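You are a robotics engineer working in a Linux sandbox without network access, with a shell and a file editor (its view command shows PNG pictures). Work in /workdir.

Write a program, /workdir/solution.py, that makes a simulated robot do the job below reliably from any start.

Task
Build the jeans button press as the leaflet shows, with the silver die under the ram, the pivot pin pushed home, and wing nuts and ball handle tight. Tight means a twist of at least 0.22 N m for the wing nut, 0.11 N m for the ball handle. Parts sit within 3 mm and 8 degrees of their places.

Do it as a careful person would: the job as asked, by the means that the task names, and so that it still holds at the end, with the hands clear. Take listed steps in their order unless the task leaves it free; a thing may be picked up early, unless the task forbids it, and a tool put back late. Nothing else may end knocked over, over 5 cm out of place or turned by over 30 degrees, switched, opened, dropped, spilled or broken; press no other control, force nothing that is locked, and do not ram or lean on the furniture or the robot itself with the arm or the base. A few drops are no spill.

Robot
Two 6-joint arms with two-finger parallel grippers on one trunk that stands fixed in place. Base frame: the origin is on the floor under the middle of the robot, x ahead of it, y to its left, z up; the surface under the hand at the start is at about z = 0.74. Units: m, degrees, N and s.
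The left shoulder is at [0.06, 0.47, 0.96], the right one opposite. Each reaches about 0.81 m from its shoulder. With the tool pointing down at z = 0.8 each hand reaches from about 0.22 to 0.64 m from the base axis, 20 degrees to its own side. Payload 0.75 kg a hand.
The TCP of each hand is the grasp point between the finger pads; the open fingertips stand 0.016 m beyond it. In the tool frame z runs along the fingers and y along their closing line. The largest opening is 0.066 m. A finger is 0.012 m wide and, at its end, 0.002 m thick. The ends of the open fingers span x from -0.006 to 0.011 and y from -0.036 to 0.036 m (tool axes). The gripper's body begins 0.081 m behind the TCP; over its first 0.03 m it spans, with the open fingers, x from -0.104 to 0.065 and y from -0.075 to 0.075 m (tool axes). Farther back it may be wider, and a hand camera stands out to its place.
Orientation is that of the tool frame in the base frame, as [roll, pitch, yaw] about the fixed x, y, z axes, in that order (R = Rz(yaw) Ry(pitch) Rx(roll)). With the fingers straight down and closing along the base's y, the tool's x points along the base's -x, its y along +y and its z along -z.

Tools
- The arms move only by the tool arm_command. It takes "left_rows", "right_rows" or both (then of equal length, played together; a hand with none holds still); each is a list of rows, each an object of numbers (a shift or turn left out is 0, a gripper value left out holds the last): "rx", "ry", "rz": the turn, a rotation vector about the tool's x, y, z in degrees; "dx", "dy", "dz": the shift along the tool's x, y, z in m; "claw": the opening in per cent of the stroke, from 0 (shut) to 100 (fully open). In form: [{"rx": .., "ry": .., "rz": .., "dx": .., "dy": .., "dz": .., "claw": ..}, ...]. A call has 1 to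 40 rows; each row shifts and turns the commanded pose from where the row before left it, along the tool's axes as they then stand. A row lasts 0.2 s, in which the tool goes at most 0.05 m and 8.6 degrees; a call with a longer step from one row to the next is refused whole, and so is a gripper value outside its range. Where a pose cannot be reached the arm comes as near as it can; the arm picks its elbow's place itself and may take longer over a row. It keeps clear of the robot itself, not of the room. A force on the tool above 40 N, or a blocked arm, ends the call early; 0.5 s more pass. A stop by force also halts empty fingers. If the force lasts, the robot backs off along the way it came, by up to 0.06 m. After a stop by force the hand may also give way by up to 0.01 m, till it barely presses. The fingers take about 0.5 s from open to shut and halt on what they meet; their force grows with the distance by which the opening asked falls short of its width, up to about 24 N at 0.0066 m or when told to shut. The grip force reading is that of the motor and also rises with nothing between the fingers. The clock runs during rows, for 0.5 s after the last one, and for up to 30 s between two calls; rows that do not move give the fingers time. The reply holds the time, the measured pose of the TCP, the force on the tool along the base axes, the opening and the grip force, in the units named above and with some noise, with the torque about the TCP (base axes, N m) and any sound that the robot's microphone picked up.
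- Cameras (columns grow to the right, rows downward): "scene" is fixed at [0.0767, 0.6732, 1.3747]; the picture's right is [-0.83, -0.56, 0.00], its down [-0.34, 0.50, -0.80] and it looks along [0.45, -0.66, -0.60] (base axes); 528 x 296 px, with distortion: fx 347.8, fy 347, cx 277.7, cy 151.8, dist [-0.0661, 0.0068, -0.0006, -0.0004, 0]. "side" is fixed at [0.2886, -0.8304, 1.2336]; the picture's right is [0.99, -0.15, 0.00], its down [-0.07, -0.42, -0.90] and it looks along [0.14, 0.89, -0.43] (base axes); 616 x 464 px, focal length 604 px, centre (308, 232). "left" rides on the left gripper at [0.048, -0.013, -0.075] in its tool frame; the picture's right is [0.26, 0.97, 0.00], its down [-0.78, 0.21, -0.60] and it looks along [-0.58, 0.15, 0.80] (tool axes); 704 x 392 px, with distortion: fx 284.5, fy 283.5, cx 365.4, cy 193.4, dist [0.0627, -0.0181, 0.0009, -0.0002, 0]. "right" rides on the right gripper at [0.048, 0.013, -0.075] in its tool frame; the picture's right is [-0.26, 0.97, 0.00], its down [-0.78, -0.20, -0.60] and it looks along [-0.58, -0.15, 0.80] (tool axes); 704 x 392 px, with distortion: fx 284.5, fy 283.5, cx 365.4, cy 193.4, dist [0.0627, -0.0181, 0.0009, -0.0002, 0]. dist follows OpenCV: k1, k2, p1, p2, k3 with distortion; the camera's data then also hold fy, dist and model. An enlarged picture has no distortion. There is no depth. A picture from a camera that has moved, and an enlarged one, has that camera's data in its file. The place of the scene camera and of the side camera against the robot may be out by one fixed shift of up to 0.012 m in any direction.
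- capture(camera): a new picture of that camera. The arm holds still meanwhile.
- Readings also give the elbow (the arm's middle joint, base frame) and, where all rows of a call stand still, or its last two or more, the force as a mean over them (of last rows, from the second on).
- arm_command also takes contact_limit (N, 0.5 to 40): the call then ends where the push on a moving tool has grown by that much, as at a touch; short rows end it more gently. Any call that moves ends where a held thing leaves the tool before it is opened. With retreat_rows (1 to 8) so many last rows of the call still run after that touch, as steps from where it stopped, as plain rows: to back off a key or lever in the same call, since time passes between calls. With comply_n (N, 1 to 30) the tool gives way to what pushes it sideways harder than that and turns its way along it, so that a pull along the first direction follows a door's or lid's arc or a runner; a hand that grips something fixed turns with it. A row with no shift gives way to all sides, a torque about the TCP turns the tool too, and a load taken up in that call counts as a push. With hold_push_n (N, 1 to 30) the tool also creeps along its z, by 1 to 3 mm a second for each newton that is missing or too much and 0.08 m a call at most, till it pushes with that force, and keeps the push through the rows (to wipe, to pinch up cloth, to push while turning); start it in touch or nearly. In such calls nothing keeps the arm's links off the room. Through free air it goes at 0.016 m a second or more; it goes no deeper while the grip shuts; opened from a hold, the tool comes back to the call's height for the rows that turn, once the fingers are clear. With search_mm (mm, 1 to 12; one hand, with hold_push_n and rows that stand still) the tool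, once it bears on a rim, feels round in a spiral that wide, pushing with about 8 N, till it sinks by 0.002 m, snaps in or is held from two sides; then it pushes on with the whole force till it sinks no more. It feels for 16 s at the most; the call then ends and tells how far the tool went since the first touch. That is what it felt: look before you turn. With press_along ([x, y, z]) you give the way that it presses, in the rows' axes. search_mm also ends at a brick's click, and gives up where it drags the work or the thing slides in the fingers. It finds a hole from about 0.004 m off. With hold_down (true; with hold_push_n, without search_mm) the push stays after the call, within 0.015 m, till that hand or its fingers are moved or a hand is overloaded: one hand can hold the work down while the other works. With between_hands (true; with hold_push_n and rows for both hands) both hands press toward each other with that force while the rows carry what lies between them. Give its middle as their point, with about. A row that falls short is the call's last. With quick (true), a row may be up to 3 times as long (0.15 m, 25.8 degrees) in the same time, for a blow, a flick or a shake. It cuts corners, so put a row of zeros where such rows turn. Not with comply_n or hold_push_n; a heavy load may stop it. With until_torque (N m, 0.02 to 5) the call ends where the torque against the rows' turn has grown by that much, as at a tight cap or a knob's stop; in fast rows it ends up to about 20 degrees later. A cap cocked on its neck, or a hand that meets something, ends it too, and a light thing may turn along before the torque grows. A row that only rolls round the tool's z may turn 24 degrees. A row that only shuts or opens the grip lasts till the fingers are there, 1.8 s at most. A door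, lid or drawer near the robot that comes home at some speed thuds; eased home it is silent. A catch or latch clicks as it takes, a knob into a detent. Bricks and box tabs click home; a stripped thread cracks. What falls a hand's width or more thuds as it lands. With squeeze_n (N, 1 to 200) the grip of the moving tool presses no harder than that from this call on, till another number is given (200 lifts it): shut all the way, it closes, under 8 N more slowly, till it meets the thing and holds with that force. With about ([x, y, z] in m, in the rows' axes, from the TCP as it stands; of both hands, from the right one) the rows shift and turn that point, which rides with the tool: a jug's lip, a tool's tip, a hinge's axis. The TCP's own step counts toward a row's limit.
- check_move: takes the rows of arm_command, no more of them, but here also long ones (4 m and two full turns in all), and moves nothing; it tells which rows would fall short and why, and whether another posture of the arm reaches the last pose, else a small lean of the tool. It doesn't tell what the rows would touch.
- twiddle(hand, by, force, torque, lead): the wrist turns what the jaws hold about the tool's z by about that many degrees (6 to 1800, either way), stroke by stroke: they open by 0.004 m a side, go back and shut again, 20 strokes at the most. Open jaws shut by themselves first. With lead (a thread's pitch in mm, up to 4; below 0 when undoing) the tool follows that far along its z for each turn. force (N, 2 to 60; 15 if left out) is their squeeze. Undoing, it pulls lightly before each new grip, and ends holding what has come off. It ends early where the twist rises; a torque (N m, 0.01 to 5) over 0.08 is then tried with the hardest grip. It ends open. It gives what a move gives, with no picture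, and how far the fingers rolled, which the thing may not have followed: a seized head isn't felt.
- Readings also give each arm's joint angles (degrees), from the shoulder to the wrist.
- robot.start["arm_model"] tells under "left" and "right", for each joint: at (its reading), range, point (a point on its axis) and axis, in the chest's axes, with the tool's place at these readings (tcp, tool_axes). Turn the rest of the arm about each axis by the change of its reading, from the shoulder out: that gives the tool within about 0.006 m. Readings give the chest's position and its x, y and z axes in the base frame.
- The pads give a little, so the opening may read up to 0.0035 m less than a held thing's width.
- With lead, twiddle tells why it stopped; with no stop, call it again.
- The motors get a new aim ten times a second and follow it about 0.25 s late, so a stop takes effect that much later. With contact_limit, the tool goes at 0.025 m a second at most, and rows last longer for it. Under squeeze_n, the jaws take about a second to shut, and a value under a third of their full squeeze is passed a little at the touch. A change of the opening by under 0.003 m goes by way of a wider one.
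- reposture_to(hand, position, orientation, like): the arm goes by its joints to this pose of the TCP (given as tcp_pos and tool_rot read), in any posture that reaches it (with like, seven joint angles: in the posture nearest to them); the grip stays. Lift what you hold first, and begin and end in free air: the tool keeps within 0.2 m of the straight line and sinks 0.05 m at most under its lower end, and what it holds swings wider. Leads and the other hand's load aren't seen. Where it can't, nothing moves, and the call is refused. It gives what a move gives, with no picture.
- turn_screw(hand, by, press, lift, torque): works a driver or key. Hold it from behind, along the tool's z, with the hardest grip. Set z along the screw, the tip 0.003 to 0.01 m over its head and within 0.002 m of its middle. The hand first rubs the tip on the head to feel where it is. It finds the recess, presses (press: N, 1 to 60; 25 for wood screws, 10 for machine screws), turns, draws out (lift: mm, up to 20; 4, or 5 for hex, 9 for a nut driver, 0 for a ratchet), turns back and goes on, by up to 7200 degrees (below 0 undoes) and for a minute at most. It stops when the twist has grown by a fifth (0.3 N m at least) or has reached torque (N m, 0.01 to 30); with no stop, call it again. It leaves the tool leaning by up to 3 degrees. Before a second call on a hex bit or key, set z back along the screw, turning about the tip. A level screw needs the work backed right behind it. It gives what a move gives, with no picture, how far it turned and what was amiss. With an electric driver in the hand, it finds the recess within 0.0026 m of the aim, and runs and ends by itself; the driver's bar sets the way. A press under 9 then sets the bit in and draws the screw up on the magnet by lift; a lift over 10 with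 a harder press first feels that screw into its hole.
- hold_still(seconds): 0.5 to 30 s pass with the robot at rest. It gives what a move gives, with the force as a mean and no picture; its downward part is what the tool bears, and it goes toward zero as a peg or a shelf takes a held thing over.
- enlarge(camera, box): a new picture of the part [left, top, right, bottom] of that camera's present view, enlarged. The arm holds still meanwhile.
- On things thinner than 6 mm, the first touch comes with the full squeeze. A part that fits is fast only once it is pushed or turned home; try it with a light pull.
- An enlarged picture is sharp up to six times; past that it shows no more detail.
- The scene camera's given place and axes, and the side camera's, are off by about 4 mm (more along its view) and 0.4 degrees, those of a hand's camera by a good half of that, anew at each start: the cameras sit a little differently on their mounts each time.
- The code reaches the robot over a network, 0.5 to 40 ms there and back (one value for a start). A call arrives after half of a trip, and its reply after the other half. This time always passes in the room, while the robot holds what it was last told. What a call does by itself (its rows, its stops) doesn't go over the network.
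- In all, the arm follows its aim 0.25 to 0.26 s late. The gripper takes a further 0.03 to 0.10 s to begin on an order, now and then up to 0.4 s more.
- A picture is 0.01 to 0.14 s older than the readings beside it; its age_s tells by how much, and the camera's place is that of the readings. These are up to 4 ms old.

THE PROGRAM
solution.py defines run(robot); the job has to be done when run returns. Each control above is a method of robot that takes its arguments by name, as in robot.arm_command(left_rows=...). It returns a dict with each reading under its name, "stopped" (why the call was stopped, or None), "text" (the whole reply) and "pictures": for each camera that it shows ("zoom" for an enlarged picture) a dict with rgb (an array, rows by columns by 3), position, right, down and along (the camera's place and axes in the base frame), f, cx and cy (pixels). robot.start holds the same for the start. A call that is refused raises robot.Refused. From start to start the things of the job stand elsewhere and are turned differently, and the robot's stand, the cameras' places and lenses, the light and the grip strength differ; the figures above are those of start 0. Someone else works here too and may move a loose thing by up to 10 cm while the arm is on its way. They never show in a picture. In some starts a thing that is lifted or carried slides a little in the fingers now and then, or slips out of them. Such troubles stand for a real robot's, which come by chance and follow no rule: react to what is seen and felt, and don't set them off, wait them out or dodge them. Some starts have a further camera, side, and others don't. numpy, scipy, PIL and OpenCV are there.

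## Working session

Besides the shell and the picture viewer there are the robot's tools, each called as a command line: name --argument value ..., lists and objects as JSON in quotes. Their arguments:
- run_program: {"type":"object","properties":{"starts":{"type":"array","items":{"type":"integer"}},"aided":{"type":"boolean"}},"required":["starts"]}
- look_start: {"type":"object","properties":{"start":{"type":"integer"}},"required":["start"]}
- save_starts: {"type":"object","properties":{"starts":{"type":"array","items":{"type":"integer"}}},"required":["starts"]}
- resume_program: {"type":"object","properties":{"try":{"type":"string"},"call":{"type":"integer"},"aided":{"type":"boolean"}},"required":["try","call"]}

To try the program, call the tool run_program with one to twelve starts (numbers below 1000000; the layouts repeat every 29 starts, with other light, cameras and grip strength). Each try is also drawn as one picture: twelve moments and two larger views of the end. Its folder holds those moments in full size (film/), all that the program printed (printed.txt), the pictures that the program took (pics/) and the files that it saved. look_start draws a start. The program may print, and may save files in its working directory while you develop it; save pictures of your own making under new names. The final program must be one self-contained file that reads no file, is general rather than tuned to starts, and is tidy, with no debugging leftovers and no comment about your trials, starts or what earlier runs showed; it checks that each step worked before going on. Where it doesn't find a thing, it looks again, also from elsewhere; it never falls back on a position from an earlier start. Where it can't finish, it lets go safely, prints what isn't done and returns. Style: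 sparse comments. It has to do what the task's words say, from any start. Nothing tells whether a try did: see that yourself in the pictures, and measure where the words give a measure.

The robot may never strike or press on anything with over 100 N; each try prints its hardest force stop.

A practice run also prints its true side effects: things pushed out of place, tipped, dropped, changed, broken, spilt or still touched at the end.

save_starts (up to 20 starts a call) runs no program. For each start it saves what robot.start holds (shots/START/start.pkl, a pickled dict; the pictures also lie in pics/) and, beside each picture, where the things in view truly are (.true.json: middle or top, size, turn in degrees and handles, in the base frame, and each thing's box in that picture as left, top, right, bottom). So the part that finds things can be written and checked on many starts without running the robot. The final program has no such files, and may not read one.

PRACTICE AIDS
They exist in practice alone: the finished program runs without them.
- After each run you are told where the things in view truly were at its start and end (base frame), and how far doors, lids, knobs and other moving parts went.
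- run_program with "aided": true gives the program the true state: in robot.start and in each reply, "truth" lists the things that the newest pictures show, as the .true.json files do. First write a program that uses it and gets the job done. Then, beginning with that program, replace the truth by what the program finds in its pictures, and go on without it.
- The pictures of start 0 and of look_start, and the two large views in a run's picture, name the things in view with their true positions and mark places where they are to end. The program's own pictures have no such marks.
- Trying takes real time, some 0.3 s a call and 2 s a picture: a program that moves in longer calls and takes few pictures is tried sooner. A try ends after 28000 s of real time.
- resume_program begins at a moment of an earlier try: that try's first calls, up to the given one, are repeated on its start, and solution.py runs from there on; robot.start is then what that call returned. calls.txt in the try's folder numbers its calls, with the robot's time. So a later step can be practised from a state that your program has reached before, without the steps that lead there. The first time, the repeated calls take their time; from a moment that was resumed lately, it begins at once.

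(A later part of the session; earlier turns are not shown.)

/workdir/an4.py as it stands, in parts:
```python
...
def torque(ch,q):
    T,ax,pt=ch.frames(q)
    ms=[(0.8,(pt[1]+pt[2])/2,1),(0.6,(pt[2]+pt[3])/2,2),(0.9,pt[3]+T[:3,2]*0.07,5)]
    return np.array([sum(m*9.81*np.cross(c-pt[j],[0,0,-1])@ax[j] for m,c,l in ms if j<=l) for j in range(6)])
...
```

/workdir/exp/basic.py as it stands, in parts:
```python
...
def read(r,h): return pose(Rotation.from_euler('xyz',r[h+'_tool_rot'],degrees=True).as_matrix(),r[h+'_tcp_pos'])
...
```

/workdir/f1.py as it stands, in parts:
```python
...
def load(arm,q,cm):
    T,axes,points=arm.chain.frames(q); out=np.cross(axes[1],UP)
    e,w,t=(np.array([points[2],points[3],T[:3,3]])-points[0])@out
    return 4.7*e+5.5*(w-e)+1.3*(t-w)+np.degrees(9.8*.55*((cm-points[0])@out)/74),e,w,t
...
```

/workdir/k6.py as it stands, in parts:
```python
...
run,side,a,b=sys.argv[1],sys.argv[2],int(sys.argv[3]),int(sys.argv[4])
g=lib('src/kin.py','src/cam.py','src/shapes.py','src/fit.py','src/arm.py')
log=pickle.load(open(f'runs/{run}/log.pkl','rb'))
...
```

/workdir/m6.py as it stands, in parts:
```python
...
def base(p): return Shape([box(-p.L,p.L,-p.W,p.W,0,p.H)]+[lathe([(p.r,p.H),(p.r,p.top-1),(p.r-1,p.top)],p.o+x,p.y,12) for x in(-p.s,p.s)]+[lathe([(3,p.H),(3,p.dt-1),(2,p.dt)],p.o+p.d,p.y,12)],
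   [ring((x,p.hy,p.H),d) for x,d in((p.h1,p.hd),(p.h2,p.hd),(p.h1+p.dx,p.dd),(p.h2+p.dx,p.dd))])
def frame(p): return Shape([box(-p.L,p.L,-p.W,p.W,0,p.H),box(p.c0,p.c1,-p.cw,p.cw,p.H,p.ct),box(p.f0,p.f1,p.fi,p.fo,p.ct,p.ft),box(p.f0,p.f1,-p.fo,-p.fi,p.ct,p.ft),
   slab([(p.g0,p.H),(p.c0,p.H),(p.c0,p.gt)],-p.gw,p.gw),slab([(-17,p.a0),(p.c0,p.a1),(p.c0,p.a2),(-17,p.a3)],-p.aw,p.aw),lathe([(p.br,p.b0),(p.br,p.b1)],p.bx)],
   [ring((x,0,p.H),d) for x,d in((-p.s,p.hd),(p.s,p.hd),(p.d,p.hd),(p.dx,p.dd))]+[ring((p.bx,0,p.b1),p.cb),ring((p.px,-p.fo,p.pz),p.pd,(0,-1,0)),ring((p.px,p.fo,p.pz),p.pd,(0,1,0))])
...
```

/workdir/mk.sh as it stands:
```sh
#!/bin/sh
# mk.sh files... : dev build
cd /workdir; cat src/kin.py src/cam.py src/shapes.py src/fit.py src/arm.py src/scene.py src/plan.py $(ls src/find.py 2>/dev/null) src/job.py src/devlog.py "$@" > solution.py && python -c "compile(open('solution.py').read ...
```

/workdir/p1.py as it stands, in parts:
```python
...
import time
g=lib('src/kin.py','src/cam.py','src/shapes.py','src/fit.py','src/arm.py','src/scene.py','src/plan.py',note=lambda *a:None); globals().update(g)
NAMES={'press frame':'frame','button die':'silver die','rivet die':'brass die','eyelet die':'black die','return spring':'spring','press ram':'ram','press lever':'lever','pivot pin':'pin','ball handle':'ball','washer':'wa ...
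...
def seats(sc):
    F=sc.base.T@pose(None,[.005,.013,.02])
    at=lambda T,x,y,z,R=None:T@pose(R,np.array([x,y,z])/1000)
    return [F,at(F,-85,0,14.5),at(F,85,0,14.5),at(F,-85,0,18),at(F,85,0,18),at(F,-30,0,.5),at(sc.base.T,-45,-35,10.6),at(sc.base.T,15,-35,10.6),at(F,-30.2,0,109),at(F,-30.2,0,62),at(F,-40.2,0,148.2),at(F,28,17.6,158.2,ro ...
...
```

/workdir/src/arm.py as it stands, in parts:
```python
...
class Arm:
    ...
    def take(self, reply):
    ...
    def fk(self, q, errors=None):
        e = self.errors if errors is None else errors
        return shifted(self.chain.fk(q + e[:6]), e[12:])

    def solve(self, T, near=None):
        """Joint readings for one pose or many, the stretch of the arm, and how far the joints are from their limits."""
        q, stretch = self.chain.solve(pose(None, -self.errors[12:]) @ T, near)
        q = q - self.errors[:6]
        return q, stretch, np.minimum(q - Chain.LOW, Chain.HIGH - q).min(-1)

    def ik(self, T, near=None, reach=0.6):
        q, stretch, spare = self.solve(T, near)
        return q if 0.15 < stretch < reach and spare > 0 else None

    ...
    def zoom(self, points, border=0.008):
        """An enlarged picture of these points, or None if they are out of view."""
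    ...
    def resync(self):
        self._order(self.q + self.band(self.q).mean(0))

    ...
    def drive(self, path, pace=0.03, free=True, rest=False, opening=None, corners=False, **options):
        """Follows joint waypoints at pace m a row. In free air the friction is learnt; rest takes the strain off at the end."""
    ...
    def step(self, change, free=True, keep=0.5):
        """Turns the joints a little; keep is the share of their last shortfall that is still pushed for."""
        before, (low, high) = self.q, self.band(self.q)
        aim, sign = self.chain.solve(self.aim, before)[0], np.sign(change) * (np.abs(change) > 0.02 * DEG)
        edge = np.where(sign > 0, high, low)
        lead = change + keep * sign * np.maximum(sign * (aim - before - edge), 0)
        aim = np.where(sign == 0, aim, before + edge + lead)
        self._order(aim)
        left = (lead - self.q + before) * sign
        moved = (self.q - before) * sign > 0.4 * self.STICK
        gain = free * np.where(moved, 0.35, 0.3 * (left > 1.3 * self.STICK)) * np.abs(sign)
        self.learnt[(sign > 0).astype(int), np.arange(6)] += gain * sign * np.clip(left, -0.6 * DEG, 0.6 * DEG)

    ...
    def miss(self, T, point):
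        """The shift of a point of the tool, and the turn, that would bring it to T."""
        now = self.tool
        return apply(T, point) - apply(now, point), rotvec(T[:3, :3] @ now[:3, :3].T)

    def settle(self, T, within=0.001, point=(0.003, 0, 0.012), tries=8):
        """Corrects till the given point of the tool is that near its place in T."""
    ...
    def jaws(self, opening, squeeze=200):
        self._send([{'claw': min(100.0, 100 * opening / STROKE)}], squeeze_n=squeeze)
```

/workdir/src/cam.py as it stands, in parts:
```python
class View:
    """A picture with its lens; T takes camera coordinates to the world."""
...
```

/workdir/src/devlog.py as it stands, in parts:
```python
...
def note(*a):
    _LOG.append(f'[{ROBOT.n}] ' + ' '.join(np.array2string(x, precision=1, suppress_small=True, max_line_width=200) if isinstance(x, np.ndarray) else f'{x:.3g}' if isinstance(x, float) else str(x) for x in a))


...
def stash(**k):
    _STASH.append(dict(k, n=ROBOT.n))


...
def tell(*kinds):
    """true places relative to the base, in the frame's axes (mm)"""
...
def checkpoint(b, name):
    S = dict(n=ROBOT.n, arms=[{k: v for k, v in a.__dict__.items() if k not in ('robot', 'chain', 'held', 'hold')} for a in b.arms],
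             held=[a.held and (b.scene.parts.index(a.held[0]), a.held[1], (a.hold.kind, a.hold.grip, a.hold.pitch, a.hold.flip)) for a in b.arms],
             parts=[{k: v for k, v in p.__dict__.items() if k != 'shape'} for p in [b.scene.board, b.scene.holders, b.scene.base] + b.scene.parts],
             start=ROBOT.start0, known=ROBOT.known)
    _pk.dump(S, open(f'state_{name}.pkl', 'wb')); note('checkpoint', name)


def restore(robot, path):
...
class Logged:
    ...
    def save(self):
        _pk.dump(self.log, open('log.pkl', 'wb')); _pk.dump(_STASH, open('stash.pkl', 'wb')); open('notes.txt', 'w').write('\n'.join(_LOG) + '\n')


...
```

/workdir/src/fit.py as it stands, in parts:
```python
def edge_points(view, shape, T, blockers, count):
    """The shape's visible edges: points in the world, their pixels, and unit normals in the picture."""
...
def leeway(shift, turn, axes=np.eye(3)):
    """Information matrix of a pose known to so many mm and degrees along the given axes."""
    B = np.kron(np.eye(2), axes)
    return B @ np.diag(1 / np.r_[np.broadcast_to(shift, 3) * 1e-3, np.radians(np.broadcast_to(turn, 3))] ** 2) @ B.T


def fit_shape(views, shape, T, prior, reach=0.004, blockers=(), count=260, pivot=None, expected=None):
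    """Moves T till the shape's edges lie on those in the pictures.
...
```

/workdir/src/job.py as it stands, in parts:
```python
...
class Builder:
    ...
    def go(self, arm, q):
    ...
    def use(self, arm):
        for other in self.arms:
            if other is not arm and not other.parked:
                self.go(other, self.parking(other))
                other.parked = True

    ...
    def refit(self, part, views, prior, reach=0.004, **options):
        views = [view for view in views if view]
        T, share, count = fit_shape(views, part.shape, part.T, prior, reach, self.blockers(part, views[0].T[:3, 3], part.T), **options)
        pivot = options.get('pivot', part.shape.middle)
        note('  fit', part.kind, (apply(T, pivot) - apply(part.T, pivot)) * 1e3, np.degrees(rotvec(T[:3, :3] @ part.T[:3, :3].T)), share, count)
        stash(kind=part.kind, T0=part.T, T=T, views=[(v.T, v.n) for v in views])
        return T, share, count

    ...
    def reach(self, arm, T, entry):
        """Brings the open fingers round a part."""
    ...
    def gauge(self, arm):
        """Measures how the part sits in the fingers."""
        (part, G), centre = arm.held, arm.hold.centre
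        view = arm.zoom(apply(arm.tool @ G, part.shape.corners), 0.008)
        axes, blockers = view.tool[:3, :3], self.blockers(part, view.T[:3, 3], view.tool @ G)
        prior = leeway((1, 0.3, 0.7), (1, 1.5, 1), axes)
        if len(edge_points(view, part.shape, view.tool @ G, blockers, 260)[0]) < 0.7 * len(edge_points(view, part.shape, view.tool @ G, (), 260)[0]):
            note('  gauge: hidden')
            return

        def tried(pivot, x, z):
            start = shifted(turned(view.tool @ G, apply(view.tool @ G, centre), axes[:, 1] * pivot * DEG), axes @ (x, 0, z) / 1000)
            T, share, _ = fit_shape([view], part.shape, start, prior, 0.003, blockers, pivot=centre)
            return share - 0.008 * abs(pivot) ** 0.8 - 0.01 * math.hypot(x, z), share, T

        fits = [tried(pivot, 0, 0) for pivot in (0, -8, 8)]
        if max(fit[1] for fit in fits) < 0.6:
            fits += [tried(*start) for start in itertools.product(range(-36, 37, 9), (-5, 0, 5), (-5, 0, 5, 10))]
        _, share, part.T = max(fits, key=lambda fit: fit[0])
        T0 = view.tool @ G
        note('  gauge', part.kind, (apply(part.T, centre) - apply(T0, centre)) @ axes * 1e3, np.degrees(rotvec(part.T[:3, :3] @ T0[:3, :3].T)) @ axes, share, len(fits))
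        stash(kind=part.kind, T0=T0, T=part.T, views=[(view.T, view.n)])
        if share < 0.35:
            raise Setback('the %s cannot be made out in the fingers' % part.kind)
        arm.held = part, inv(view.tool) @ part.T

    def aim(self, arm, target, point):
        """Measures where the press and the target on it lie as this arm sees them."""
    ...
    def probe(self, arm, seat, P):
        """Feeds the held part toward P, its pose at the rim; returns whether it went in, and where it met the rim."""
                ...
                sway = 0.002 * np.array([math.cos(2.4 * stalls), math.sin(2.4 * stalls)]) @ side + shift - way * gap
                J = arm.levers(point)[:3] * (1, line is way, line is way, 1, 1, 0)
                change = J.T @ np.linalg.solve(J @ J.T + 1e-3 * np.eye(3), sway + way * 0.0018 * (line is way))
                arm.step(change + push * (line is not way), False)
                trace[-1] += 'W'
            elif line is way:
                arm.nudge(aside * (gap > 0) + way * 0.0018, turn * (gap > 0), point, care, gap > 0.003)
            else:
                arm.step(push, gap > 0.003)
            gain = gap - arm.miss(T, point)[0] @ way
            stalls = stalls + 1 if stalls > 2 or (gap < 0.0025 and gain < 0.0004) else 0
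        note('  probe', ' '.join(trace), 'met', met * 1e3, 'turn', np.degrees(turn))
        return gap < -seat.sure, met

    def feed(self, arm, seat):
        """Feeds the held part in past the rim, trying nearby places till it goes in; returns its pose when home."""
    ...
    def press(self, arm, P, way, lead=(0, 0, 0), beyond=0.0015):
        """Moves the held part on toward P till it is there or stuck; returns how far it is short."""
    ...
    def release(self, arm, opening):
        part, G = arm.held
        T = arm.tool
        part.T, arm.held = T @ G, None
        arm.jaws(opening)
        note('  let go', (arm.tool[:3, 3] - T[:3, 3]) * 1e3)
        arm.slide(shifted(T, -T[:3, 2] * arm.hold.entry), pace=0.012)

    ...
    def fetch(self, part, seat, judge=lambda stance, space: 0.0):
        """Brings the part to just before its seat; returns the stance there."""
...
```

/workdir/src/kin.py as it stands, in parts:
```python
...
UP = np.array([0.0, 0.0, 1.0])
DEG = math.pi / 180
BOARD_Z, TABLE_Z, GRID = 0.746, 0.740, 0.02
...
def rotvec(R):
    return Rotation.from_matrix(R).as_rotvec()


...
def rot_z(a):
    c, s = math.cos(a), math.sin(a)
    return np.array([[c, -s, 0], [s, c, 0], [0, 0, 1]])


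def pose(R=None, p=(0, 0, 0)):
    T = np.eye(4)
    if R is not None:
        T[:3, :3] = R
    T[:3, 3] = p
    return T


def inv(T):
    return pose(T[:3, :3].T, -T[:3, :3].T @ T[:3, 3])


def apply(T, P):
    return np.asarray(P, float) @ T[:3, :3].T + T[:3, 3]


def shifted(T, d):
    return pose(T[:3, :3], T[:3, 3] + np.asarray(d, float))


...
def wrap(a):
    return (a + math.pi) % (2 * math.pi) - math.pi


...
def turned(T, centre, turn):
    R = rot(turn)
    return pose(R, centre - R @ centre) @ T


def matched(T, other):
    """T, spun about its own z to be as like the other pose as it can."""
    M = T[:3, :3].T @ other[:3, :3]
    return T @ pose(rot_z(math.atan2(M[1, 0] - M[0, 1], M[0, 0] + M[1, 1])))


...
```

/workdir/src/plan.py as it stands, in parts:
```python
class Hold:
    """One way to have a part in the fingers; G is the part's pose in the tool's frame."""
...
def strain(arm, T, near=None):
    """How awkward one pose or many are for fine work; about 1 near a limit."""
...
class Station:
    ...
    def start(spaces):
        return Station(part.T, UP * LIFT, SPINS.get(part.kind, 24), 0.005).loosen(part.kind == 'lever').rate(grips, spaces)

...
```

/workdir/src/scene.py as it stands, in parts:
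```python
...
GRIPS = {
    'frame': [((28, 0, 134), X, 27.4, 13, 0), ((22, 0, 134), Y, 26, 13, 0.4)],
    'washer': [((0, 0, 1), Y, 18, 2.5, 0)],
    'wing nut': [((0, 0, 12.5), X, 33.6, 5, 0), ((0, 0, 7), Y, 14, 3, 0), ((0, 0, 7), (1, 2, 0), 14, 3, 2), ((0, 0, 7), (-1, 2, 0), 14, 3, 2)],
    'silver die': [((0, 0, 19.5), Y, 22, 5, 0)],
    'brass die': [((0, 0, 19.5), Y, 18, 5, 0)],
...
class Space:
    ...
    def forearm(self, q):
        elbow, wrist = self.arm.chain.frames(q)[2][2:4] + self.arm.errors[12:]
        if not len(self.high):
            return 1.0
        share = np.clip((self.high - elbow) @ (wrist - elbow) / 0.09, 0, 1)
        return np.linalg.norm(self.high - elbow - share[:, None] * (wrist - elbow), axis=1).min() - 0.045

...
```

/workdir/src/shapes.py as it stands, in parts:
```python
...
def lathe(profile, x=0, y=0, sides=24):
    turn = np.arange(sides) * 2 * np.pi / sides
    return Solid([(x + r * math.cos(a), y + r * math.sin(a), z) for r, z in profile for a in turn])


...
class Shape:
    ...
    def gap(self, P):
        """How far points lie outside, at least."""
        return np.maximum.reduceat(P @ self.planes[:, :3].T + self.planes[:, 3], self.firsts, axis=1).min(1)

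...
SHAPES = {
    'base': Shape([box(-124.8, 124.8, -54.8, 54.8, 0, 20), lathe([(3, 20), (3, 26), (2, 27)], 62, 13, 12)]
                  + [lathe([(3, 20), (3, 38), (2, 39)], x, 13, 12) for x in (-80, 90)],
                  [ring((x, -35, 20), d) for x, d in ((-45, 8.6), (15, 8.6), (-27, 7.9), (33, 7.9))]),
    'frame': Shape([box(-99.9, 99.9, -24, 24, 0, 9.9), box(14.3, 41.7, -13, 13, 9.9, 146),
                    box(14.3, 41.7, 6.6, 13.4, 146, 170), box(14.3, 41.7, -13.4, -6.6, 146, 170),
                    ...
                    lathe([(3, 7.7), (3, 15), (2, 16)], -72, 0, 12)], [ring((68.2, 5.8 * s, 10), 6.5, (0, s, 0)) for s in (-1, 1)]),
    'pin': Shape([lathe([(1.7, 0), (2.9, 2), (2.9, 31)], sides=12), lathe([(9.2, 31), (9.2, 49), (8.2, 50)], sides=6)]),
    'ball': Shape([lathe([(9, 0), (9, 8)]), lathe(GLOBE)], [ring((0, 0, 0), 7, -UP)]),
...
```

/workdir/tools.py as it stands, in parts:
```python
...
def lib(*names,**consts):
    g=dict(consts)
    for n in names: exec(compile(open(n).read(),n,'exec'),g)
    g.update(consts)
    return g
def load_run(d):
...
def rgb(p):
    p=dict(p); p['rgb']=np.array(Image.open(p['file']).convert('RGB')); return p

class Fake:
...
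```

```bash
cd /workdir && python - <<'E'
import re
s=open('src/arm.py').read()
s=s.replace("0.3 * (left > 1.3 * self.STICK))","0.3 * (left > self.STICK))")
open('src/arm.py','w').write(s)
s=open('src/job.py').read()
s=s.replace("arm.step(push, gap > 0.003)","arm.step(push, gap > 0.003, 0.7)")
open('src/job.py','w').write(s)
s=open('src/plan.py').read()
s+='''

ARC = 6 * DEG


def arc(space, T, q, S, opening, steps, margin=0.003):
    """Joint waypoints that take the tool from T round the z axis of S as far as there is room; clockwise for steps above 0."""
    path = []
    for k in range(1, abs(steps) + 1):
        U = turned(T, S[:3, 3], -S[:3, 2] * math.copysign(k * ARC, steps))
        before, q = q, space.arm.ik(U, q, 0.59)
        if q is None or np.abs(q - before).max() > 0.4 or abs(q[4]) < 14 * DEG or min(space.gap(U, opening), space.forearm(q)) < margin:
            break
        path.append(q)
    return path


def best_orbit(spaces, kind, grip, S, opening, enough):
    """The hold and the clockwise joint waypoints with which a part at S is best turned about its z."""
    best = (-math.inf, None, None)
    for space, pitch, flip in itertools.product(spaces, (12, 20, 28, 36, 45, 55), (1, -1)):
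        hold = Hold(space.arm, kind, grip, pitch * DEG, flip)
        poses = np.array([S @ pose(rot_z(-k * ARC)) @ inv(hold.G) for k in range(60)])
        cost, q = strain(space.arm, poses), space.arm.solve(poses)[0]
        cost += [c < 4 and 40 * max(0.2 - 25 * min(space.gap(T, opening), space.forearm(j)), 0) ** 1.5 for c, T, j in zip(cost, poses, q)]
        joined = np.abs(q - np.roll(q, -1, 0)).max(1) < 0.3
        for first, count in itertools.product(range(60), range(8, enough + 1)):
            k = (first + np.arange(count + 1)) % 60
            if cost[k].max() < 4 and joined[k[:-1]].all():
                score = 5 * count / enough - cost[k].mean() - 0.3 * cost[k].max() - 0.02 * abs(pitch - 25) - np.ptp(q[k, 1]) * 2
                best = max(best, (score, hold, q[k]), key=lambda option: option[0])
    return best
'''
open('src/plan.py','w').write(s)
E
cat > o1.py <<'E'
from tools import *
import time
g=lib('src/kin.py','src/cam.py','src/shapes.py','src/fit.py','src/arm.py','src/scene.py','src/plan.py','src/job.py',note=lambda *a:None); globals().update(g)
np.set_printoptions(precision=0,suppress=True,linewidth=200)
st=pickle.load(open('shots/0/start.pkl','rb'))
for bx,by in [(.479,-.02),(.529,-.07),(.479,.03),(.479,.13),(.479,-.12),(.529,.03),(.429,.08),(.429,-.12)]:
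    b=Builder(Fake(st)); sc=b.scene
    sc.base.T=pose(rot_z(-np.pi/2),[bx,by,BOARD_Z]); sc.board.T=sc.holders.T=pose(None,[bx+.003,by,BOARD_Z])
    sc.frame.T=b.seats[0].P
    for k in (3,4,12):
        if k==12:
            for j in range(5,12): sc.parts[j].T=b.seats[j].P
        spaces=[b.space(a) for a in b.arms]; t=time.time()
        kind=sc.parts[k].kind
        sc_,hold,q=best_orbit(spaces,kind,GRIPS[kind][1 if k<12 else 0],b.seats[k].P,.046,20 if k<12 else 30)
        if hold is None: print(bx,by,k,'NONE'); continue
        print(bx,by,k,'%.1f'%sc_,hold.arm.side,round(hold.pitch/DEG),hold.flip,(len(q)-1)*6,np.degrees(q[0]),np.degrees(q[-1]),np.degrees(np.ptp(q,axis=0)),'%.1fs'%(time.time()-t))
E
python o1.py
```

```text
0.479 -0.02 3 1.7 left 28 -1 114 [-50.  47.  72.  28.  43. -62.] [-34.  61.  44. -29.  75.  94.] [ 16.  18.  36.  59.  46. 156.] 0.4s
0.479 -0.02 4 0.4 right 28 1 78 [29. 57. 54. 29. 75. 75.] [ 38.  37.  92.  12.  23. 160.] [ 9. 19. 39. 22. 52. 86.] 0.4s
0.479 -0.02 12 2.8 left 28 -1 144 [-51.  45.  45.  28.  86. -82.] [-32.  45.  44. -28.  86.  83.] [ 19.  18.  32.  55.  38. 165.] 0.3s
0.529 -0.07 3 -0.0 left 36 -1 72 [-51.  60.  49.  33.  49. -63.] [-37.  59.  51. -33.  46.  59.] [ 14.   7.  15.  66.  22. 122.] 0.3s
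0.529 -0.07 4 0.4 right 20 1 66 [25. 54. 57. 21. 68. 89.] [ 31.  42.  80.   6.  38. 165.] [ 6. 12. 24. 16. 30. 76.] 0.4s
0.529 -0.07 12 1.2 left 45 -1 96 [-53.  48.  47.  42.  65. -71.] [-31.  48.  47. -42.  65.  71.] [ 22.  14.  26.  84.  37. 141.] 0.3s
0.479 0.03 3 2.2 left 20 -1 120 [-42.  41.  81.  10.  39. -25.] [-33.  61.  42. -19.  85. 114.] [  9.  20.  40.  32.  47. 138.] 0.5s
0.479 0.03 4 -0.1 right 20 1 54 [ 37.  56.  52.  21.  67. 101.] [ 42.  46.  72.   6.  42. 164.] [ 5. 10. 20. 15. 24. 63.] 0.4s
0.479 0.03 12 3.9 left 12 -1 180 [-42.  43.  45.  12.  93. -95.] [-33.  42.  47. -12.  92.  92.] [  8.  12.  20.  24.  22. 188.] 0.3s
0.479 0.13 3 2.6 left 20 -1 120 [-32.  32.  99.   6.  29. -13.] [-24.  48.  67. -18.  76. 126.] [  9.  17.  33.  30.  47. 139.] 0.5s
0.479 0.13 4 -0.2 right 36 -1 78 [ 42.  62.  45.  34.  52. -64.] [ 57.  61.  47. -33.  50.  62.] [ 15.   9.  18.  67.  24. 126.] 0.4s
0.479 0.13 12 4.4 left 12 -1 180 [-33.  28.  71.  12.  82. -95.] [-24.  29.  70. -12.  83.  98.] [  9.   9.  14.  24.  19. 193.] 0.8s
0.479 -0.12 3 -0.1 left 36 -1 78 [-57.  61.  47.  33.  50. -62.] [-42.  62.  45. -34.  52.  64.] [ 15.   9.  18.  67.  24. 126.] 0.7s
0.479 -0.12 4 1.4 right 28 1 120 [23. 60. 47. 18. 95. 39.] [ 28.  29. 108.  23.  17. 146.] [  9.  31.  61.  22.  78. 107.] 0.9s
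0.479 -0.12 12 1.5 right 45 -1 108 [ 34.  47.  48.  44.  71. -78.] [ 59.  45.  52. -44.  67.  77.] [ 24.  18.  31.  88.  45. 154.] 0.7s
0.529 0.03 3 1.2 left 28 -1 102 [-42.  47.  73.  25.  40. -53.] [-28.  60.  46. -29.  71.  89.] [ 15.  16.  32.  55.  42. 142.] 0.5s
0.529 0.03 4 -1.0 right 36 -1 48 [ 31.  57.  56.  39.  54. -79.] [40. 46. 77.  3. 21. -5.] [ 9. 10. 21. 35. 33. 74.] 0.5s
0.529 0.03 12 2.5 left 28 -1 132 [-44.  44.  47.  27.  82. -76.] [-26.  46.  44. -27.  84.  78.] [ 18.  17.  29.  54.  34. 154.] 0.4s
0.429 0.08 3 2.7 left 20 -1 120 [-42.  30. 102.  12.  29. -27.] [-32.  44.  75. -20.  70. 121.] [ 11.  14.  28.  38.  43. 148.] 0.5s
0.429 0.08 4 -0.3 right 28 1 54 [41. 55. 56. 30. 63. 94.] [ 48.  43.  81.  11.  29. 160.] [ 7. 12. 25. 19. 34. 65.] 0.6s
0.429 0.08 12 4.4 left 12 -1 180 [-41.  25.  76.  12.  80. -98.] [-32.  25.  76. -12.  80.  97.] [ 10.   8.  13.  25.  18. 194.] 0.8s
0.429 -0.12 3 1.1 left 36 -1 108 [-63.  60.  50.  38.  59. -80.] [-43.  61.  48. -38.  60.  81.] [ 20.  13.  27.  76.  39. 161.] 0.9s
0.429 -0.12 4 1.7 right 28 1 120 [26. 50. 66. 17. 86. 34.] [ 30.  24. 118.  37.  14. 128.] [ 9. 26. 52. 29. 73. 94.] 0.9s
0.429 -0.12 12 2.3 right 28 -1 126 [ 41.  47.  41.  27.  83. -74.] [ 59.  46.  43. -27.  82.  73.] [ 17.  16.  29.  53.  32. 146.] 0.6s
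```

```bash
cd /workdir && cat > exp/e20.py <<'E'


def peek(b, arm, part, *kinds):
    v = arm.zoom(apply(part.T if not arm.held else arm.tool @ arm.held[1], part.shape.corners), 0.012)
    tell(part.kind, *kinds)
    return v


def nut_test(b, k):
    sc = b.scene; seat = b.seats[k]; part = sc.parts[k]
    put = b.fetch(part, seat, lambda st, sp: 0.25 * (15 - len(arc(sp, st.T, st.q, seat.P, st.opening, 15))))
    arm = put.hold.arm; way = seat.way
    b.gauge(arm); b.aim(arm, seat.target, apply(seat.P, seat.lead) - way * seat.depth)
    P = matched(seat.P, arm.tool @ arm.held[1])
    checkpoint(b, 'over')
    inside, met = b.probe(arm, seat, shifted(P, -way * seat.depth))
    note('inside', inside); peek(b, arm, part)
    checkpoint(b, 'on')
    for j in range(3):
        S = arm.tool @ arm.held[1]
        S = matched(shifted(seat.P, UP * (S[2, 3] - seat.P[2, 3] - 0.001)), S)
        T = S @ inv(arm.held[1])
        path = arc(b.space(arm, part), T, arm.q, S, put.opening, 5)
        if not path: break
        arm.drive(path, pace=0.012, free=False)
        note('turned', len(path) * 6, 'miss', (arm.tool @ arm.held[1])[:3, 3] * 1e3 - seat.P[:3, 3] * 1e3, ROBOT.last[arm.side + '_force'], arm.torque.round(2).tolist()); peek(b, arm, part)
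    b.release(arm, put.opening); peek(b, arm, part)
    checkpoint(b, 'started')


def pin_test(b):
    sc = b.scene; seat = b.seats[11]; part = sc.parts[11]
    put = b.fetch(part, seat); arm = put.hold.arm
    checkpoint(b, 'over')
    P = b.feed(arm, seat); peek(b, arm, part, 'lever', 'frame')
    checkpoint(b, 'in')
    b.press(arm, P, seat.way); peek(b, arm, part, 'lever', 'frame')
    note(ROBOT.last[arm.side + '_force'])
    checkpoint(b, 'pressed')
    b.release(arm, put.opening); peek(b, arm, part, 'lever', 'frame')
    checkpoint(b, '11')


def main(robot):
    now = robot.start
    nut = now['clock'] < 300
    b = restore(robot, '/workdir/runs/023_start7/state_2.pkl' if nut else '/workdir/runs/023_start2/state_10.pkl'); sc = b.scene
    for a in b.arms: a.take(now)
    nut_test(b, 3) if nut else pin_test(b)
E
./mk.sh exp/e20.py; tail -4 runs/023_start2/notes.txt | cut -c1-200
```

```text
[371]   fit lever [ 1.1 -1.3 -0.7] [-0.6  0.3  1.2] 0.265 228
[371]    TRUE lever [-39.   2. 158.] yaw -1 tilt 0 | base [479.  30. 765.] -90
[371] checkpoint 10
[371] cpu 23.4 clock 464
```

resume_program --try "runs/023_start7" --call 209 --aided true

```text
start 7: the program ran to its end; ended at 308 s after 48 calls; force stops 0; side effects: none; picture: runs/024_start7/film.png
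truly, at the start (base frame, m): press frame middle [0.475, -0.242, 0.831], turned 151.0 degrees; washer middle [0.272, 0.175, 0.755], turned -90.0 degrees; button die middle [0.46, 0.243, 0.759], turned -143.0 degrees; rivet die middle [0.289, 0.383, 0.759], turned 171.0 degrees; eyelet die middle [0.559, 0.313, 0.759], turned 77.0 degrees; return spring middle [0.605, 0.268, 0.759], turned -88.0 degrees; press ram middle [0.577, 0.11, 0.789], turned 12.0 degrees; press lever middle [0.458, -0.071, 0.756], turned -178.0 degrees; pivot pin middle [0.328, -0.11, 0.754], turned -90.0 degrees; wing nut middle [0.362, 0.244, 0.755], turned -54.0 degrees; wing nut middle [0.568, -0.008, 0.755], turned 127.0 degrees; ball handle middle [0.314, -0.31, 0.757], turned 38.0 degrees; press base middle [0.429, 0.08, 0.765], turned -90.0 degrees; grey project board middle [0.432, 0.08, 0.758], turned -90.0 degrees; button press leaflet middle [0.773, 0.079, 0.873], turned -94.0 degrees
truly, at the end (base frame, m): press frame middle [0.442, 0.076, 0.851], turned -89.0 degrees; washer middle [0.441, 0.16, 0.777], turned 60.0 degrees; button die middle [0.46, 0.243, 0.759], turned -143.0 degrees; rivet die middle [0.289, 0.383, 0.759], turned 171.0 degrees; eyelet die middle [0.559, 0.313, 0.759], turned 77.0 degrees; return spring middle [0.605, 0.268, 0.759], turned -88.0 degrees; press ram middle [0.577, 0.11, 0.789], turned 12.0 degrees; press lever middle [0.458, -0.071, 0.756], turned -178.0 degrees; pivot pin middle [0.328, -0.11, 0.754], turned -90.0 degrees; wing nut middle [0.441, 0.16, 0.793], turned -58.0 degrees; wing nut middle [0.568, -0.008, 0.755], turned 127.0 degrees; ball handle middle [0.314, -0.31, 0.757], turned 38.0 degrees; grey project board middle [0.432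, 0.08, 0.758], turned -90.0 degrees; press base middle [0.429, 0.08, 0.765], turned -89.0 degrees; button press leaflet middle [0.773, 0.079, 0.873], turned -94.0 degrees
```

resume_program --try "runs/023_start2" --call 371 --aided true

```text
start 2: the program ran to its end; ended at 484 s after 14 calls; force stops 0; side effects: press pin is still touched; picture: runs/025_start2/film.png
truly, at the start (base frame, m): press frame middle [0.593, -0.29, 0.831], turned 164.0 degrees; washer middle [0.322, 0.125, 0.755], turned -90.0 degrees; washer middle [0.322, 0.075, 0.755], turned -90.0 degrees; button die middle [0.504, 0.226, 0.759], turned 164.0 degrees; rivet die middle [0.329, 0.285, 0.759], turned -59.0 degrees; eyelet die middle [0.278, 0.059, 0.759], turned 173.0 degrees; return spring middle [0.565, 0.152, 0.759], turned -71.0 degrees; press ram middle [0.57, -0.096, 0.789], turned 41.0 degrees; press lever middle [0.384, 0.028, 0.756], turned -90.0 degrees; pivot pin middle [0.378, -0.16, 0.754], turned -90.0 degrees; wing nut middle [0.351, 0.209, 0.755], turned 70.0 degrees; wing nut middle [0.306, -0.248, 0.755], turned 68.0 degrees; ball handle middle [0.317, -0.303, 0.763], turned -42.0 degrees; press base middle [0.479, 0.03, 0.765], turned -90.0 degrees; grey project board middle [0.482, 0.03, 0.758], turned -90.0 degrees
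truly, at the end (base frame, m): press frame middle [0.493, 0.026, 0.851], turned -90.0 degrees; washer middle [0.322, 0.125, 0.755], turned -90.0 degrees; washer middle [0.322, 0.075, 0.755], turned -90.0 degrees; button die middle [0.492, 0.056, 0.779], turned -91.0 degrees; rivet die middle [0.444, 0.075, 0.769], turned 165.0 degrees; eyelet die middle [0.444, 0.016, 0.769], turned 59.0 degrees; return spring middle [0.493, 0.056, 0.889], turned -87.0 degrees; press ram middle [0.493, 0.056, 0.871], turned -33.0 degrees; press lever middle [0.494, 0.064, 0.924], turned -91.0 degrees; pivot pin middle [0.379, -0.159, 0.782], turned -90.0 degrees; wing nut middle [0.351, 0.209, 0.755], turned 70.0 degrees; wing nut middle [0.306, -0.248, 0.755], turned 68.0 degrees; ball handle middle [0.317, -0.303, 0.763], turned -42.0 degrees; press base middle [0.479, 0.03, 0.765], turned -90.0 degrees; grey project board middle [0.482, 0.03, 0.758], turned -90.0 degrees
OT)
         ~~~~^^^^^^^
  File "solution.py", line 1732, in main
    nut_test(b, 3) if nut else pin_test(b)
                               ~~~~~~~~^^^
  File "solution.py", line 1716, in pin_test
    put = b.fetch(part, seat); arm = put.hold.arm
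  File "solution.py", line 1578, in fetch
    self.pick(part, pick)
    ~~~~~~~~~^^^^^^^^^^^^
  File "solution.py", line 1410, in pick
    self.gauge(arm)
    ~~~~~~~~~~^^^^^
  File "solution.py", line 1444, in gauge
    raise Setback('the %s cannot be made out in the fingers' % part.kind)
<run_path>.Setback: the pin cannot be made out in the fingers
```

```bash
cd /workdir && cut -c1-380 runs/024_start7/notes.txt; cut -c1-300 runs/025_start2/notes.txt | head -20; cat ov.py; ls runs/025_start2/pics | tail -5
```

```text
[209] plan wing nut left ((0, 0, 12.5), (1, 0, 0)) 20 1 0.113 True
[209] go left 4 [-25.   27.5 105.4 -20.4  58.6 -49.1]
[213]   fit wing nut [ 0.2 -0.1 -0. ] [-0.   0.1 -0.4] 0.786 238
[214]    reach [0.3 0.7 1.6]
[215]    reach [ 1.1 -0.5 -0.6]
[216]    reach [ 1.  -1.1 -0.6]
[222]   width 32.8 of 33.6 off [-0.7  1.4  0.7]
[224]   gauge wing nut [-0.3 -0.1  0. ] [-0.6 -0.3  0.1] 0.74 3
[224] go left 1 [ -35.8   27.1  103.5  -15.1   31.1 -145.2]
[226]   gauge wing nut [ 0.1 -0.1 -0.2] [-0.4 -0.8 -0.7] 0.732 3
[228]   aim [ 1.6 -0.2  3. ] [ 0.7 -0.3 -0.4] 0.77 514
[228]   aim base [ 0.2  0.2 -0.1] [-0.1  0.2  0.2] 0.889 467
[228] checkpoint over
[247]   probe 4.7/8.9T 0.4/8.4 0.4/7.2 0.4/4.6 0.4/4.3 0.3/3.4 1.1/0.7 1.0/0.2 1.1/-0.1 0.8/-1.4 0.8/-1.4 0.8/-1.4 0.7/-1.3W 0.5/-1.5W 0.4/-1.6W 0.5/-1.6W 0.4/-1.7W 0.4/-1.6W 0.4/-1.7 met [-1.   0.4 -0. ] turn [ 0.2 -0.  -0.8]
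[247] inside False
[248]    TRUE wing nut [-84.8   0.4  27. ] yaw 121 tilt 0 | base [429.  80. 765.] -89
[248]    TRUE wing nut [ 85.4 124.4 -11. ] yaw 216 tilt 0 | base [429.  80. 765.] -89
[248] checkpoint on
[249] turned 30 miss [-0.8 -0.   5.6] [-5.6, 3.5, 2.0] [0.01, -0.16, 0.01]
[250]    TRUE wing nut [-84.8   0.4  27. ] yaw 91 tilt 0 | base [429.  80. 765.] -89
[250]    TRUE wing nut [ 85.4 124.4 -11. ] yaw 216 tilt 0 | base [429.  80. 765.] -89
[251] turned 30 miss [-1.   0.   5.3] [-4.8, 1.9, 0.5] [-0.1, -0.23, 0.13]
[252]    TRUE wing nut [-84.8   0.4  27. ] yaw 62 tilt 0 | base [429.  80. 765.] -89
[252]    TRUE wing nut [ 85.4 124.4 -11. ] yaw 216 tilt 0 | base [429.  80. 765.] -89
[253] turned 30 miss [-1.   0.2  5.1] [-7.3, 5.8, 2.0] [-0.22, -0.11, 0.09]
[254]    TRUE wing nut [-84.8   0.4  27. ] yaw 31 tilt 0 | base [429.  80. 765.] -89
[254]    TRUE wing nut [ 85.4 124.4 -11. ] yaw 216 tilt 0 | base [429.  80. 765.] -89
[255]   let go [-0.1 -0.  -0. ]
[257]    TRUE wing nut [-84.8   0.4  27. ] yaw 31 tilt 0 | base [429.  80. 765.] -89
[257]    TRUE wing nut [ 85.4 124.4 -11. ] yaw 216 tilt 0 | base [429.  80. 765.] -89
[257] checkpoint started
[257] cpu 3.49 clock 308
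[371] plan pin right ((0, 0, 41), (0, 1, 0)) 80 1 1.57 True
[371] go left 1 [ 14.2 -33.7 122.8  -3.7  93.   -3.6]
[372] go right 1 [ 51.2  25.4 107.6 -13.4  39.7  59.3]
[375]   fit pin [ 1.2 -0.2  0. ] [-0.  -0.3 -0.1] 0.755 232
[376]    reach [-1.8  0.3 -1.2]
[377]    reach [ 0.5 -0.2 -0.4]
[378]    reach [ 0.2 -1.  -0.9]
[383]   width 16.9 of 17 off [-0.7  0.  -0.4]
[385]   gauge pin [-0.1  0.   0.1] [ 0.5 -0.5  1.5] 0.272 111
[385] Traceback (most recent call last):
  File "solution.py", line 1680, in run
    try: main(ROBOT)
         ~~~~^^^^^^^
  File "solution.py", line 1732, in main
    nut_test(b, 3) if nut else pin_test(b)
                               ~~~~~~~~^^^
  File "solution.py", line 1716, in pin_test
    put = b.fetch(part, seat); arm = put.hold.arm
  File "solution.py", line 1578, in fetch
    self.pick(part, pick)
"""ov.py run n[,n..] [scale]: overlays of the fits made on pictures n"""
from tools import *
import cv2
g=lib('src/kin.py','src/cam.py','src/shapes.py','src/fit.py'); globals().update(g)
tiles=[]
for spec in sys.argv[1:]:
    run,ns=spec.split(':'); d='runs/'+run
    log,out=load_run(d); S=pickle.load(open(d+'/stash.pkl','rb'))
    n0=min([s['n'] for s in S]) ; shift=int(open(d+'/notes.txt').read().split(']')[0][1:]) if log[1][0]>1 else 0
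    for n in map(int,ns.split(',')):
        o=[o for o in out if o['n']==n][0]; v=View(rgb(o['pic'])); im=v.rgb.copy()
        fits={}
        for s in S:
            for T,m in s.get('views',[]):
                if m==n: fits[s['kind']]=(s,T)
        for s,T in fits.values():
            v.T=T
            for P,c in ((s['T0'],(0,120,255)),(s['T'],(255,0,0))):
                _,px,_=edge_points(v,SHAPES[s['kind']],P,[],500)
                for p in px: cv2.circle(im,(int(p[0]*16),int(p[1]*16)),10,c,-1,cv2.LINE_AA,4)
        cv2.putText(im,f'{run} {n}',(5,14),0,.5,(255,255,0),1); tiles.append(cv2.resize(im,(704,392)))
while len(tiles)%2 and len(tiles)>1: tiles.append(tiles[0]*0)
Image.fromarray(np.vstack([np.hstack(tiles[i:i+2]) for i in range(0,len(tiles),2)])).save('tmp/ov.png')
411_zoom.png
415_zoom.json
415_zoom.png
426_zoom.json
426_zoom.png
```

```bash
cd /workdir && python ov.py 025_start2:375,385 024_start7:226,228
```

```text
(no output)
```

View /workdir/tmp/ov.png

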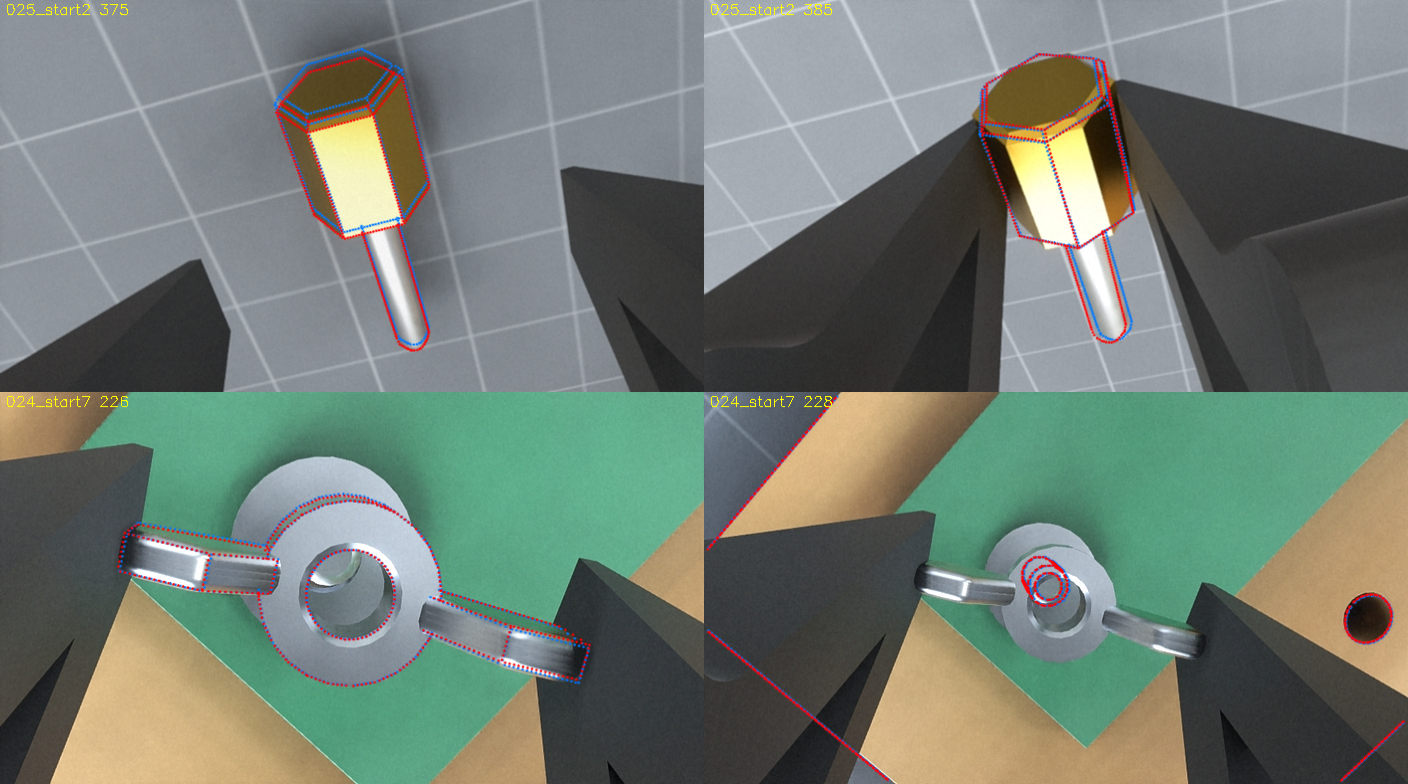

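```bash
cd /workdir && python - <<'E'
s=open('src/shapes.py').read()
s=s.replace("turn = np.arange(sides) * 2 * np.pi / sides\n    return Solid","turn = (np.arange(sides) + 0.5) * 2 * np.pi / sides\n    return Solid")
s=s.replace("lathe([(9.2, 31), (9.2, 49), (8.2, 50)], sides=6)","lathe([(9.2, 31), (9.2, 49), (8.2, 50)], sides=8)")
open('src/shapes.py','w').write(s)
E
cat > rf.py <<'E'
"""rf.py run:n kind [prior mm deg] : refit stash entry with the present shapes and overlay"""
from tools import *
import cv2
g=lib('src/kin.py','src/cam.py','src/shapes.py','src/fit.py'); globals().update(g)
tiles=[]
kind=sys.argv[1]
for spec in sys.argv[2:]:
    run,ns=spec.split(':'); d='runs/'+run
    log,out=load_run(d); S=pickle.load(open(d+'/stash.pkl','rb'))
    for n in map(int,ns.split(',')):
        o=[o for o in out if o['n']==n][0]; v=View(rgb(o['pic'])); im=v.rgb.copy()
        s,T=[(s,T) for s in S for T,m in s.get('views',[]) if m==n and s['kind']==kind][-1]
        v.T=T
        P,share,c=fit_shape([v],SHAPES[kind],s['T0'],leeway(1.5,4),0.003)
        print(n,share,c,(P[:3,3]-s['T0'][:3,3])*1e3,np.degrees(rotvec(P[:3,:3]@s['T0'][:3,:3].T)))
        _,px,_=edge_points(v,SHAPES[kind],P,[],500)
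        for p in px: cv2.circle(im,(int(p[0]*16),int(p[1]*16)),10,(255,0,0),-1,cv2.LINE_AA,4)
        tiles.append(cv2.resize(im,(704,392)))
while len(tiles)%2 and len(tiles)>1: tiles.append(tiles[0]*0)
Image.fromarray(np.vstack([np.hstack(tiles[i:i+2]) for i in range(0,len(tiles),2)])).save('tmp/ov.png')
E
python rf.py pin 025_start2:375,385; tail -2 runs/024_start7/calls.txt
```

```text
375 0.5236169338447617 231 [-1.23868802 -0.07599823  1.85494192] [-6.0700059   1.62227732 -0.51637158]
385 0.47140489832481763 229 [ 0.85177509 -1.04103145  0.99613715] [-6.99898187 -2.53317089 -1.56440131]
256 307.8 s arm_command
257 307.9 s enlarge
```

View /workdir/tmp/ov.png

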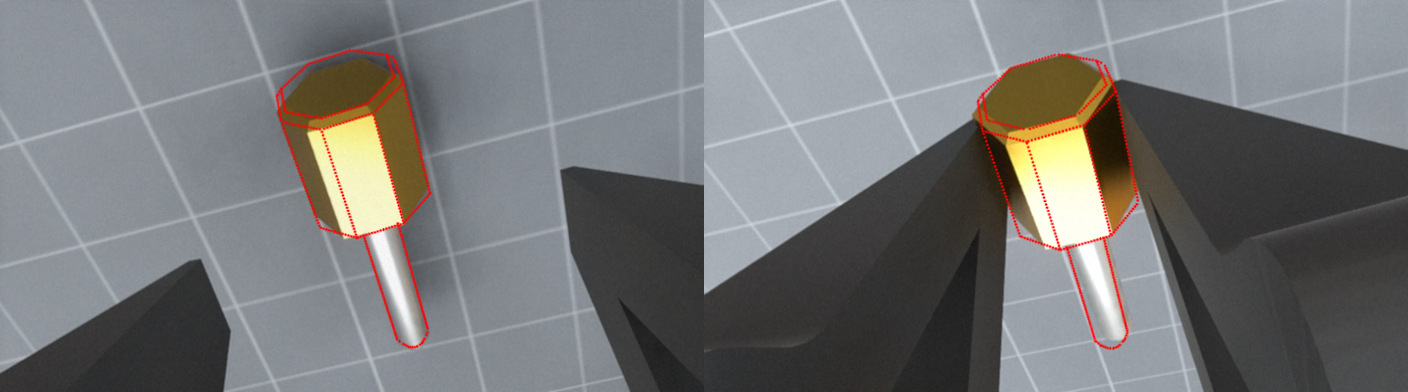

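```bash
cd /workdir && python - <<'E'
s=open('src/shapes.py').read()
s=s.replace("turn = (np.arange(sides) + 0.5) * 2 * np.pi / sides\n    return Solid","turn = np.arange(sides) * 2 * np.pi / sides\n    return Solid")
s=s.replace("(8.2, 50)], sides=8)","(8.2, 50)], sides=6)")
open('src/shapes.py','w').write(s)
s=open('src/job.py').read()
s=s.replace('''        def tried(pivot, x, z):
            start = shifted(turned(view.tool @ G, apply''','''        def tried(pivot, x, z, spin=0):
            start = shifted(turned(view.tool @ G @ pose(rot_z(spin * DEG)), apply''')
s=s.replace('''        fits = [tried(pivot, 0, 0) for pivot in (0, -8, 8)]
''','''        fits = [tried(pivot, 0, 0, spin) for pivot in (0, -8, 8) for spin in range(0, 60, 6 if part.kind == 'pin' else 60)]
''')
open('src/job.py','w').write(s)
E
cat > exp/e21.py <<'E'


def strokes(b, k, n):
    sc = b.scene; seat = b.seats[k]; part = sc.parts[k]
    spaces = [b.space(a, part) for a in b.arms]
    _, hold, path = best_orbit(spaces, part.kind, GRIPS[part.kind][1], seat.P, 0.046, 20)
    arm = hold.arm; space = spaces[b.arms.index(arm)]
    note('orbit', arm.side, hold.pitch / DEG, hold.flip, len(path), np.degrees(path[0]), np.degrees(path[-1]))
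    b.use(arm); arm.jaws(0.046)
    T0 = arm.fk(path[0]); q = arm.ik(shifted(T0, -T0[:3, 2] * 0.04), path[0])
    b.go(arm, q)
    b.aim(arm, sc.base, apply(seat.P, (0, 0, 0)))
    psi0 = math.atan2(T0[1, 1], T0[0, 1]); span = (len(path) - 1) * ARC
    first = True; psi = psi0
    for j in range(n):
        view = arm.zoom(apply(part.T, part.shape.corners), 0.012)
        tell(part.kind)
        part.T, share, count = b.refit(part, [view], leeway((1.5, 1.5, 1), (0.5, 0.5, 12)), 0.005)
        w = math.atan2(part.T[1, 0], part.T[0, 0])
        back = min((psi0 - w + 8 * DEG) % (math.pi / 2), 1e9) - 8 * DEG
        start = psi0 - max(back, 0)
        height = (part.T[2, 3] - seat.P[2, 3])
        note('height', height * 1e3, 'wing', w / DEG, 'start', (psi0 - start) / DEG)
        S = shifted(seat.P, UP * height)
        def at_psi(a):
            P = matched(S, turned(T0, S[:3, 3], UP * (a - psi0)) @ hold.G)
            return P @ inv(hold.G)
        def way(a, c):
            count = max(1, int(abs(a - c) / ARC + 0.5)); q = arm.q; out = []
            for s in np.arange(1, count + 1) / count:
                q = arm.ik(at_psi(a + (c - a) * s), q); out.append(q)
            return out
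        if first:
            T = at_psi(start); b.go(arm, arm.ik(shifted(T, -T[:3, 2] * 0.04), arm.q)); b.reach(arm, T, 0.04); first = False
        else:
            arm.drive(way(psi, start), pace=0.025)
            note('  back miss', arm.miss(at_psi(start), (0.003, 0, 0.012))[0] * 1e3)
            arm.settle(at_psi(start), 0.0015, tries=4)
        arm.jaws(0)
        t0 = arm.torque
        note('  width', arm.width * 1e3, 'torque', t0.round(2).tolist())
        psi = max(start - 90 * DEG, psi0 - span)
        try:
            arm.drive(way(start, psi), pace=0.018, free=False, until_torque=0.3)
        except Halted as e:
            note('HALT', e); 
            T = arm.tool; psi = math.atan2(T[1, 1], T[0, 1]); note('at', wrap(start - psi) / DEG, arm.torque.round(2).tolist(), ROBOT.last[arm.side + '_force'])
            psi = start - wrap(start - psi)
            arm.resync()
        shift, turn = arm.miss(at_psi(psi), (0.003, 0, 0.012))
        note('  turned', (start - psi) / DEG, 'miss', shift * 1e3, np.degrees(turn), 'w', arm.width * 1e3, arm.torque.round(2).tolist(), ROBOT.last[arm.side + '_force'])
        part.T = turned(part.T, part.T[:3, 3], UP * (psi - start))
        arm.jaws(0.046)
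        if j % 4 == 3: checkpoint(b, 's%d' % j)


def main(robot):
    now = robot.start
    nut = now['clock'] < 400
    b = restore(robot, '/workdir/runs/024_start7/state_started.pkl' if nut else '/workdir/runs/023_start2/state_10.pkl'); sc = b.scene
    for a in b.arms: a.take(now)
    strokes(b, 3, 26) if nut else pin_test(b)
E
python - <<'E'
s=open('/workdir/exp/e20.py').read()
open('/workdir/exp/t20.py','w').write(s[:s.index('def main')])
E
./mk.sh exp/t20.py exp/e21.py
```

```text
(no output)
```

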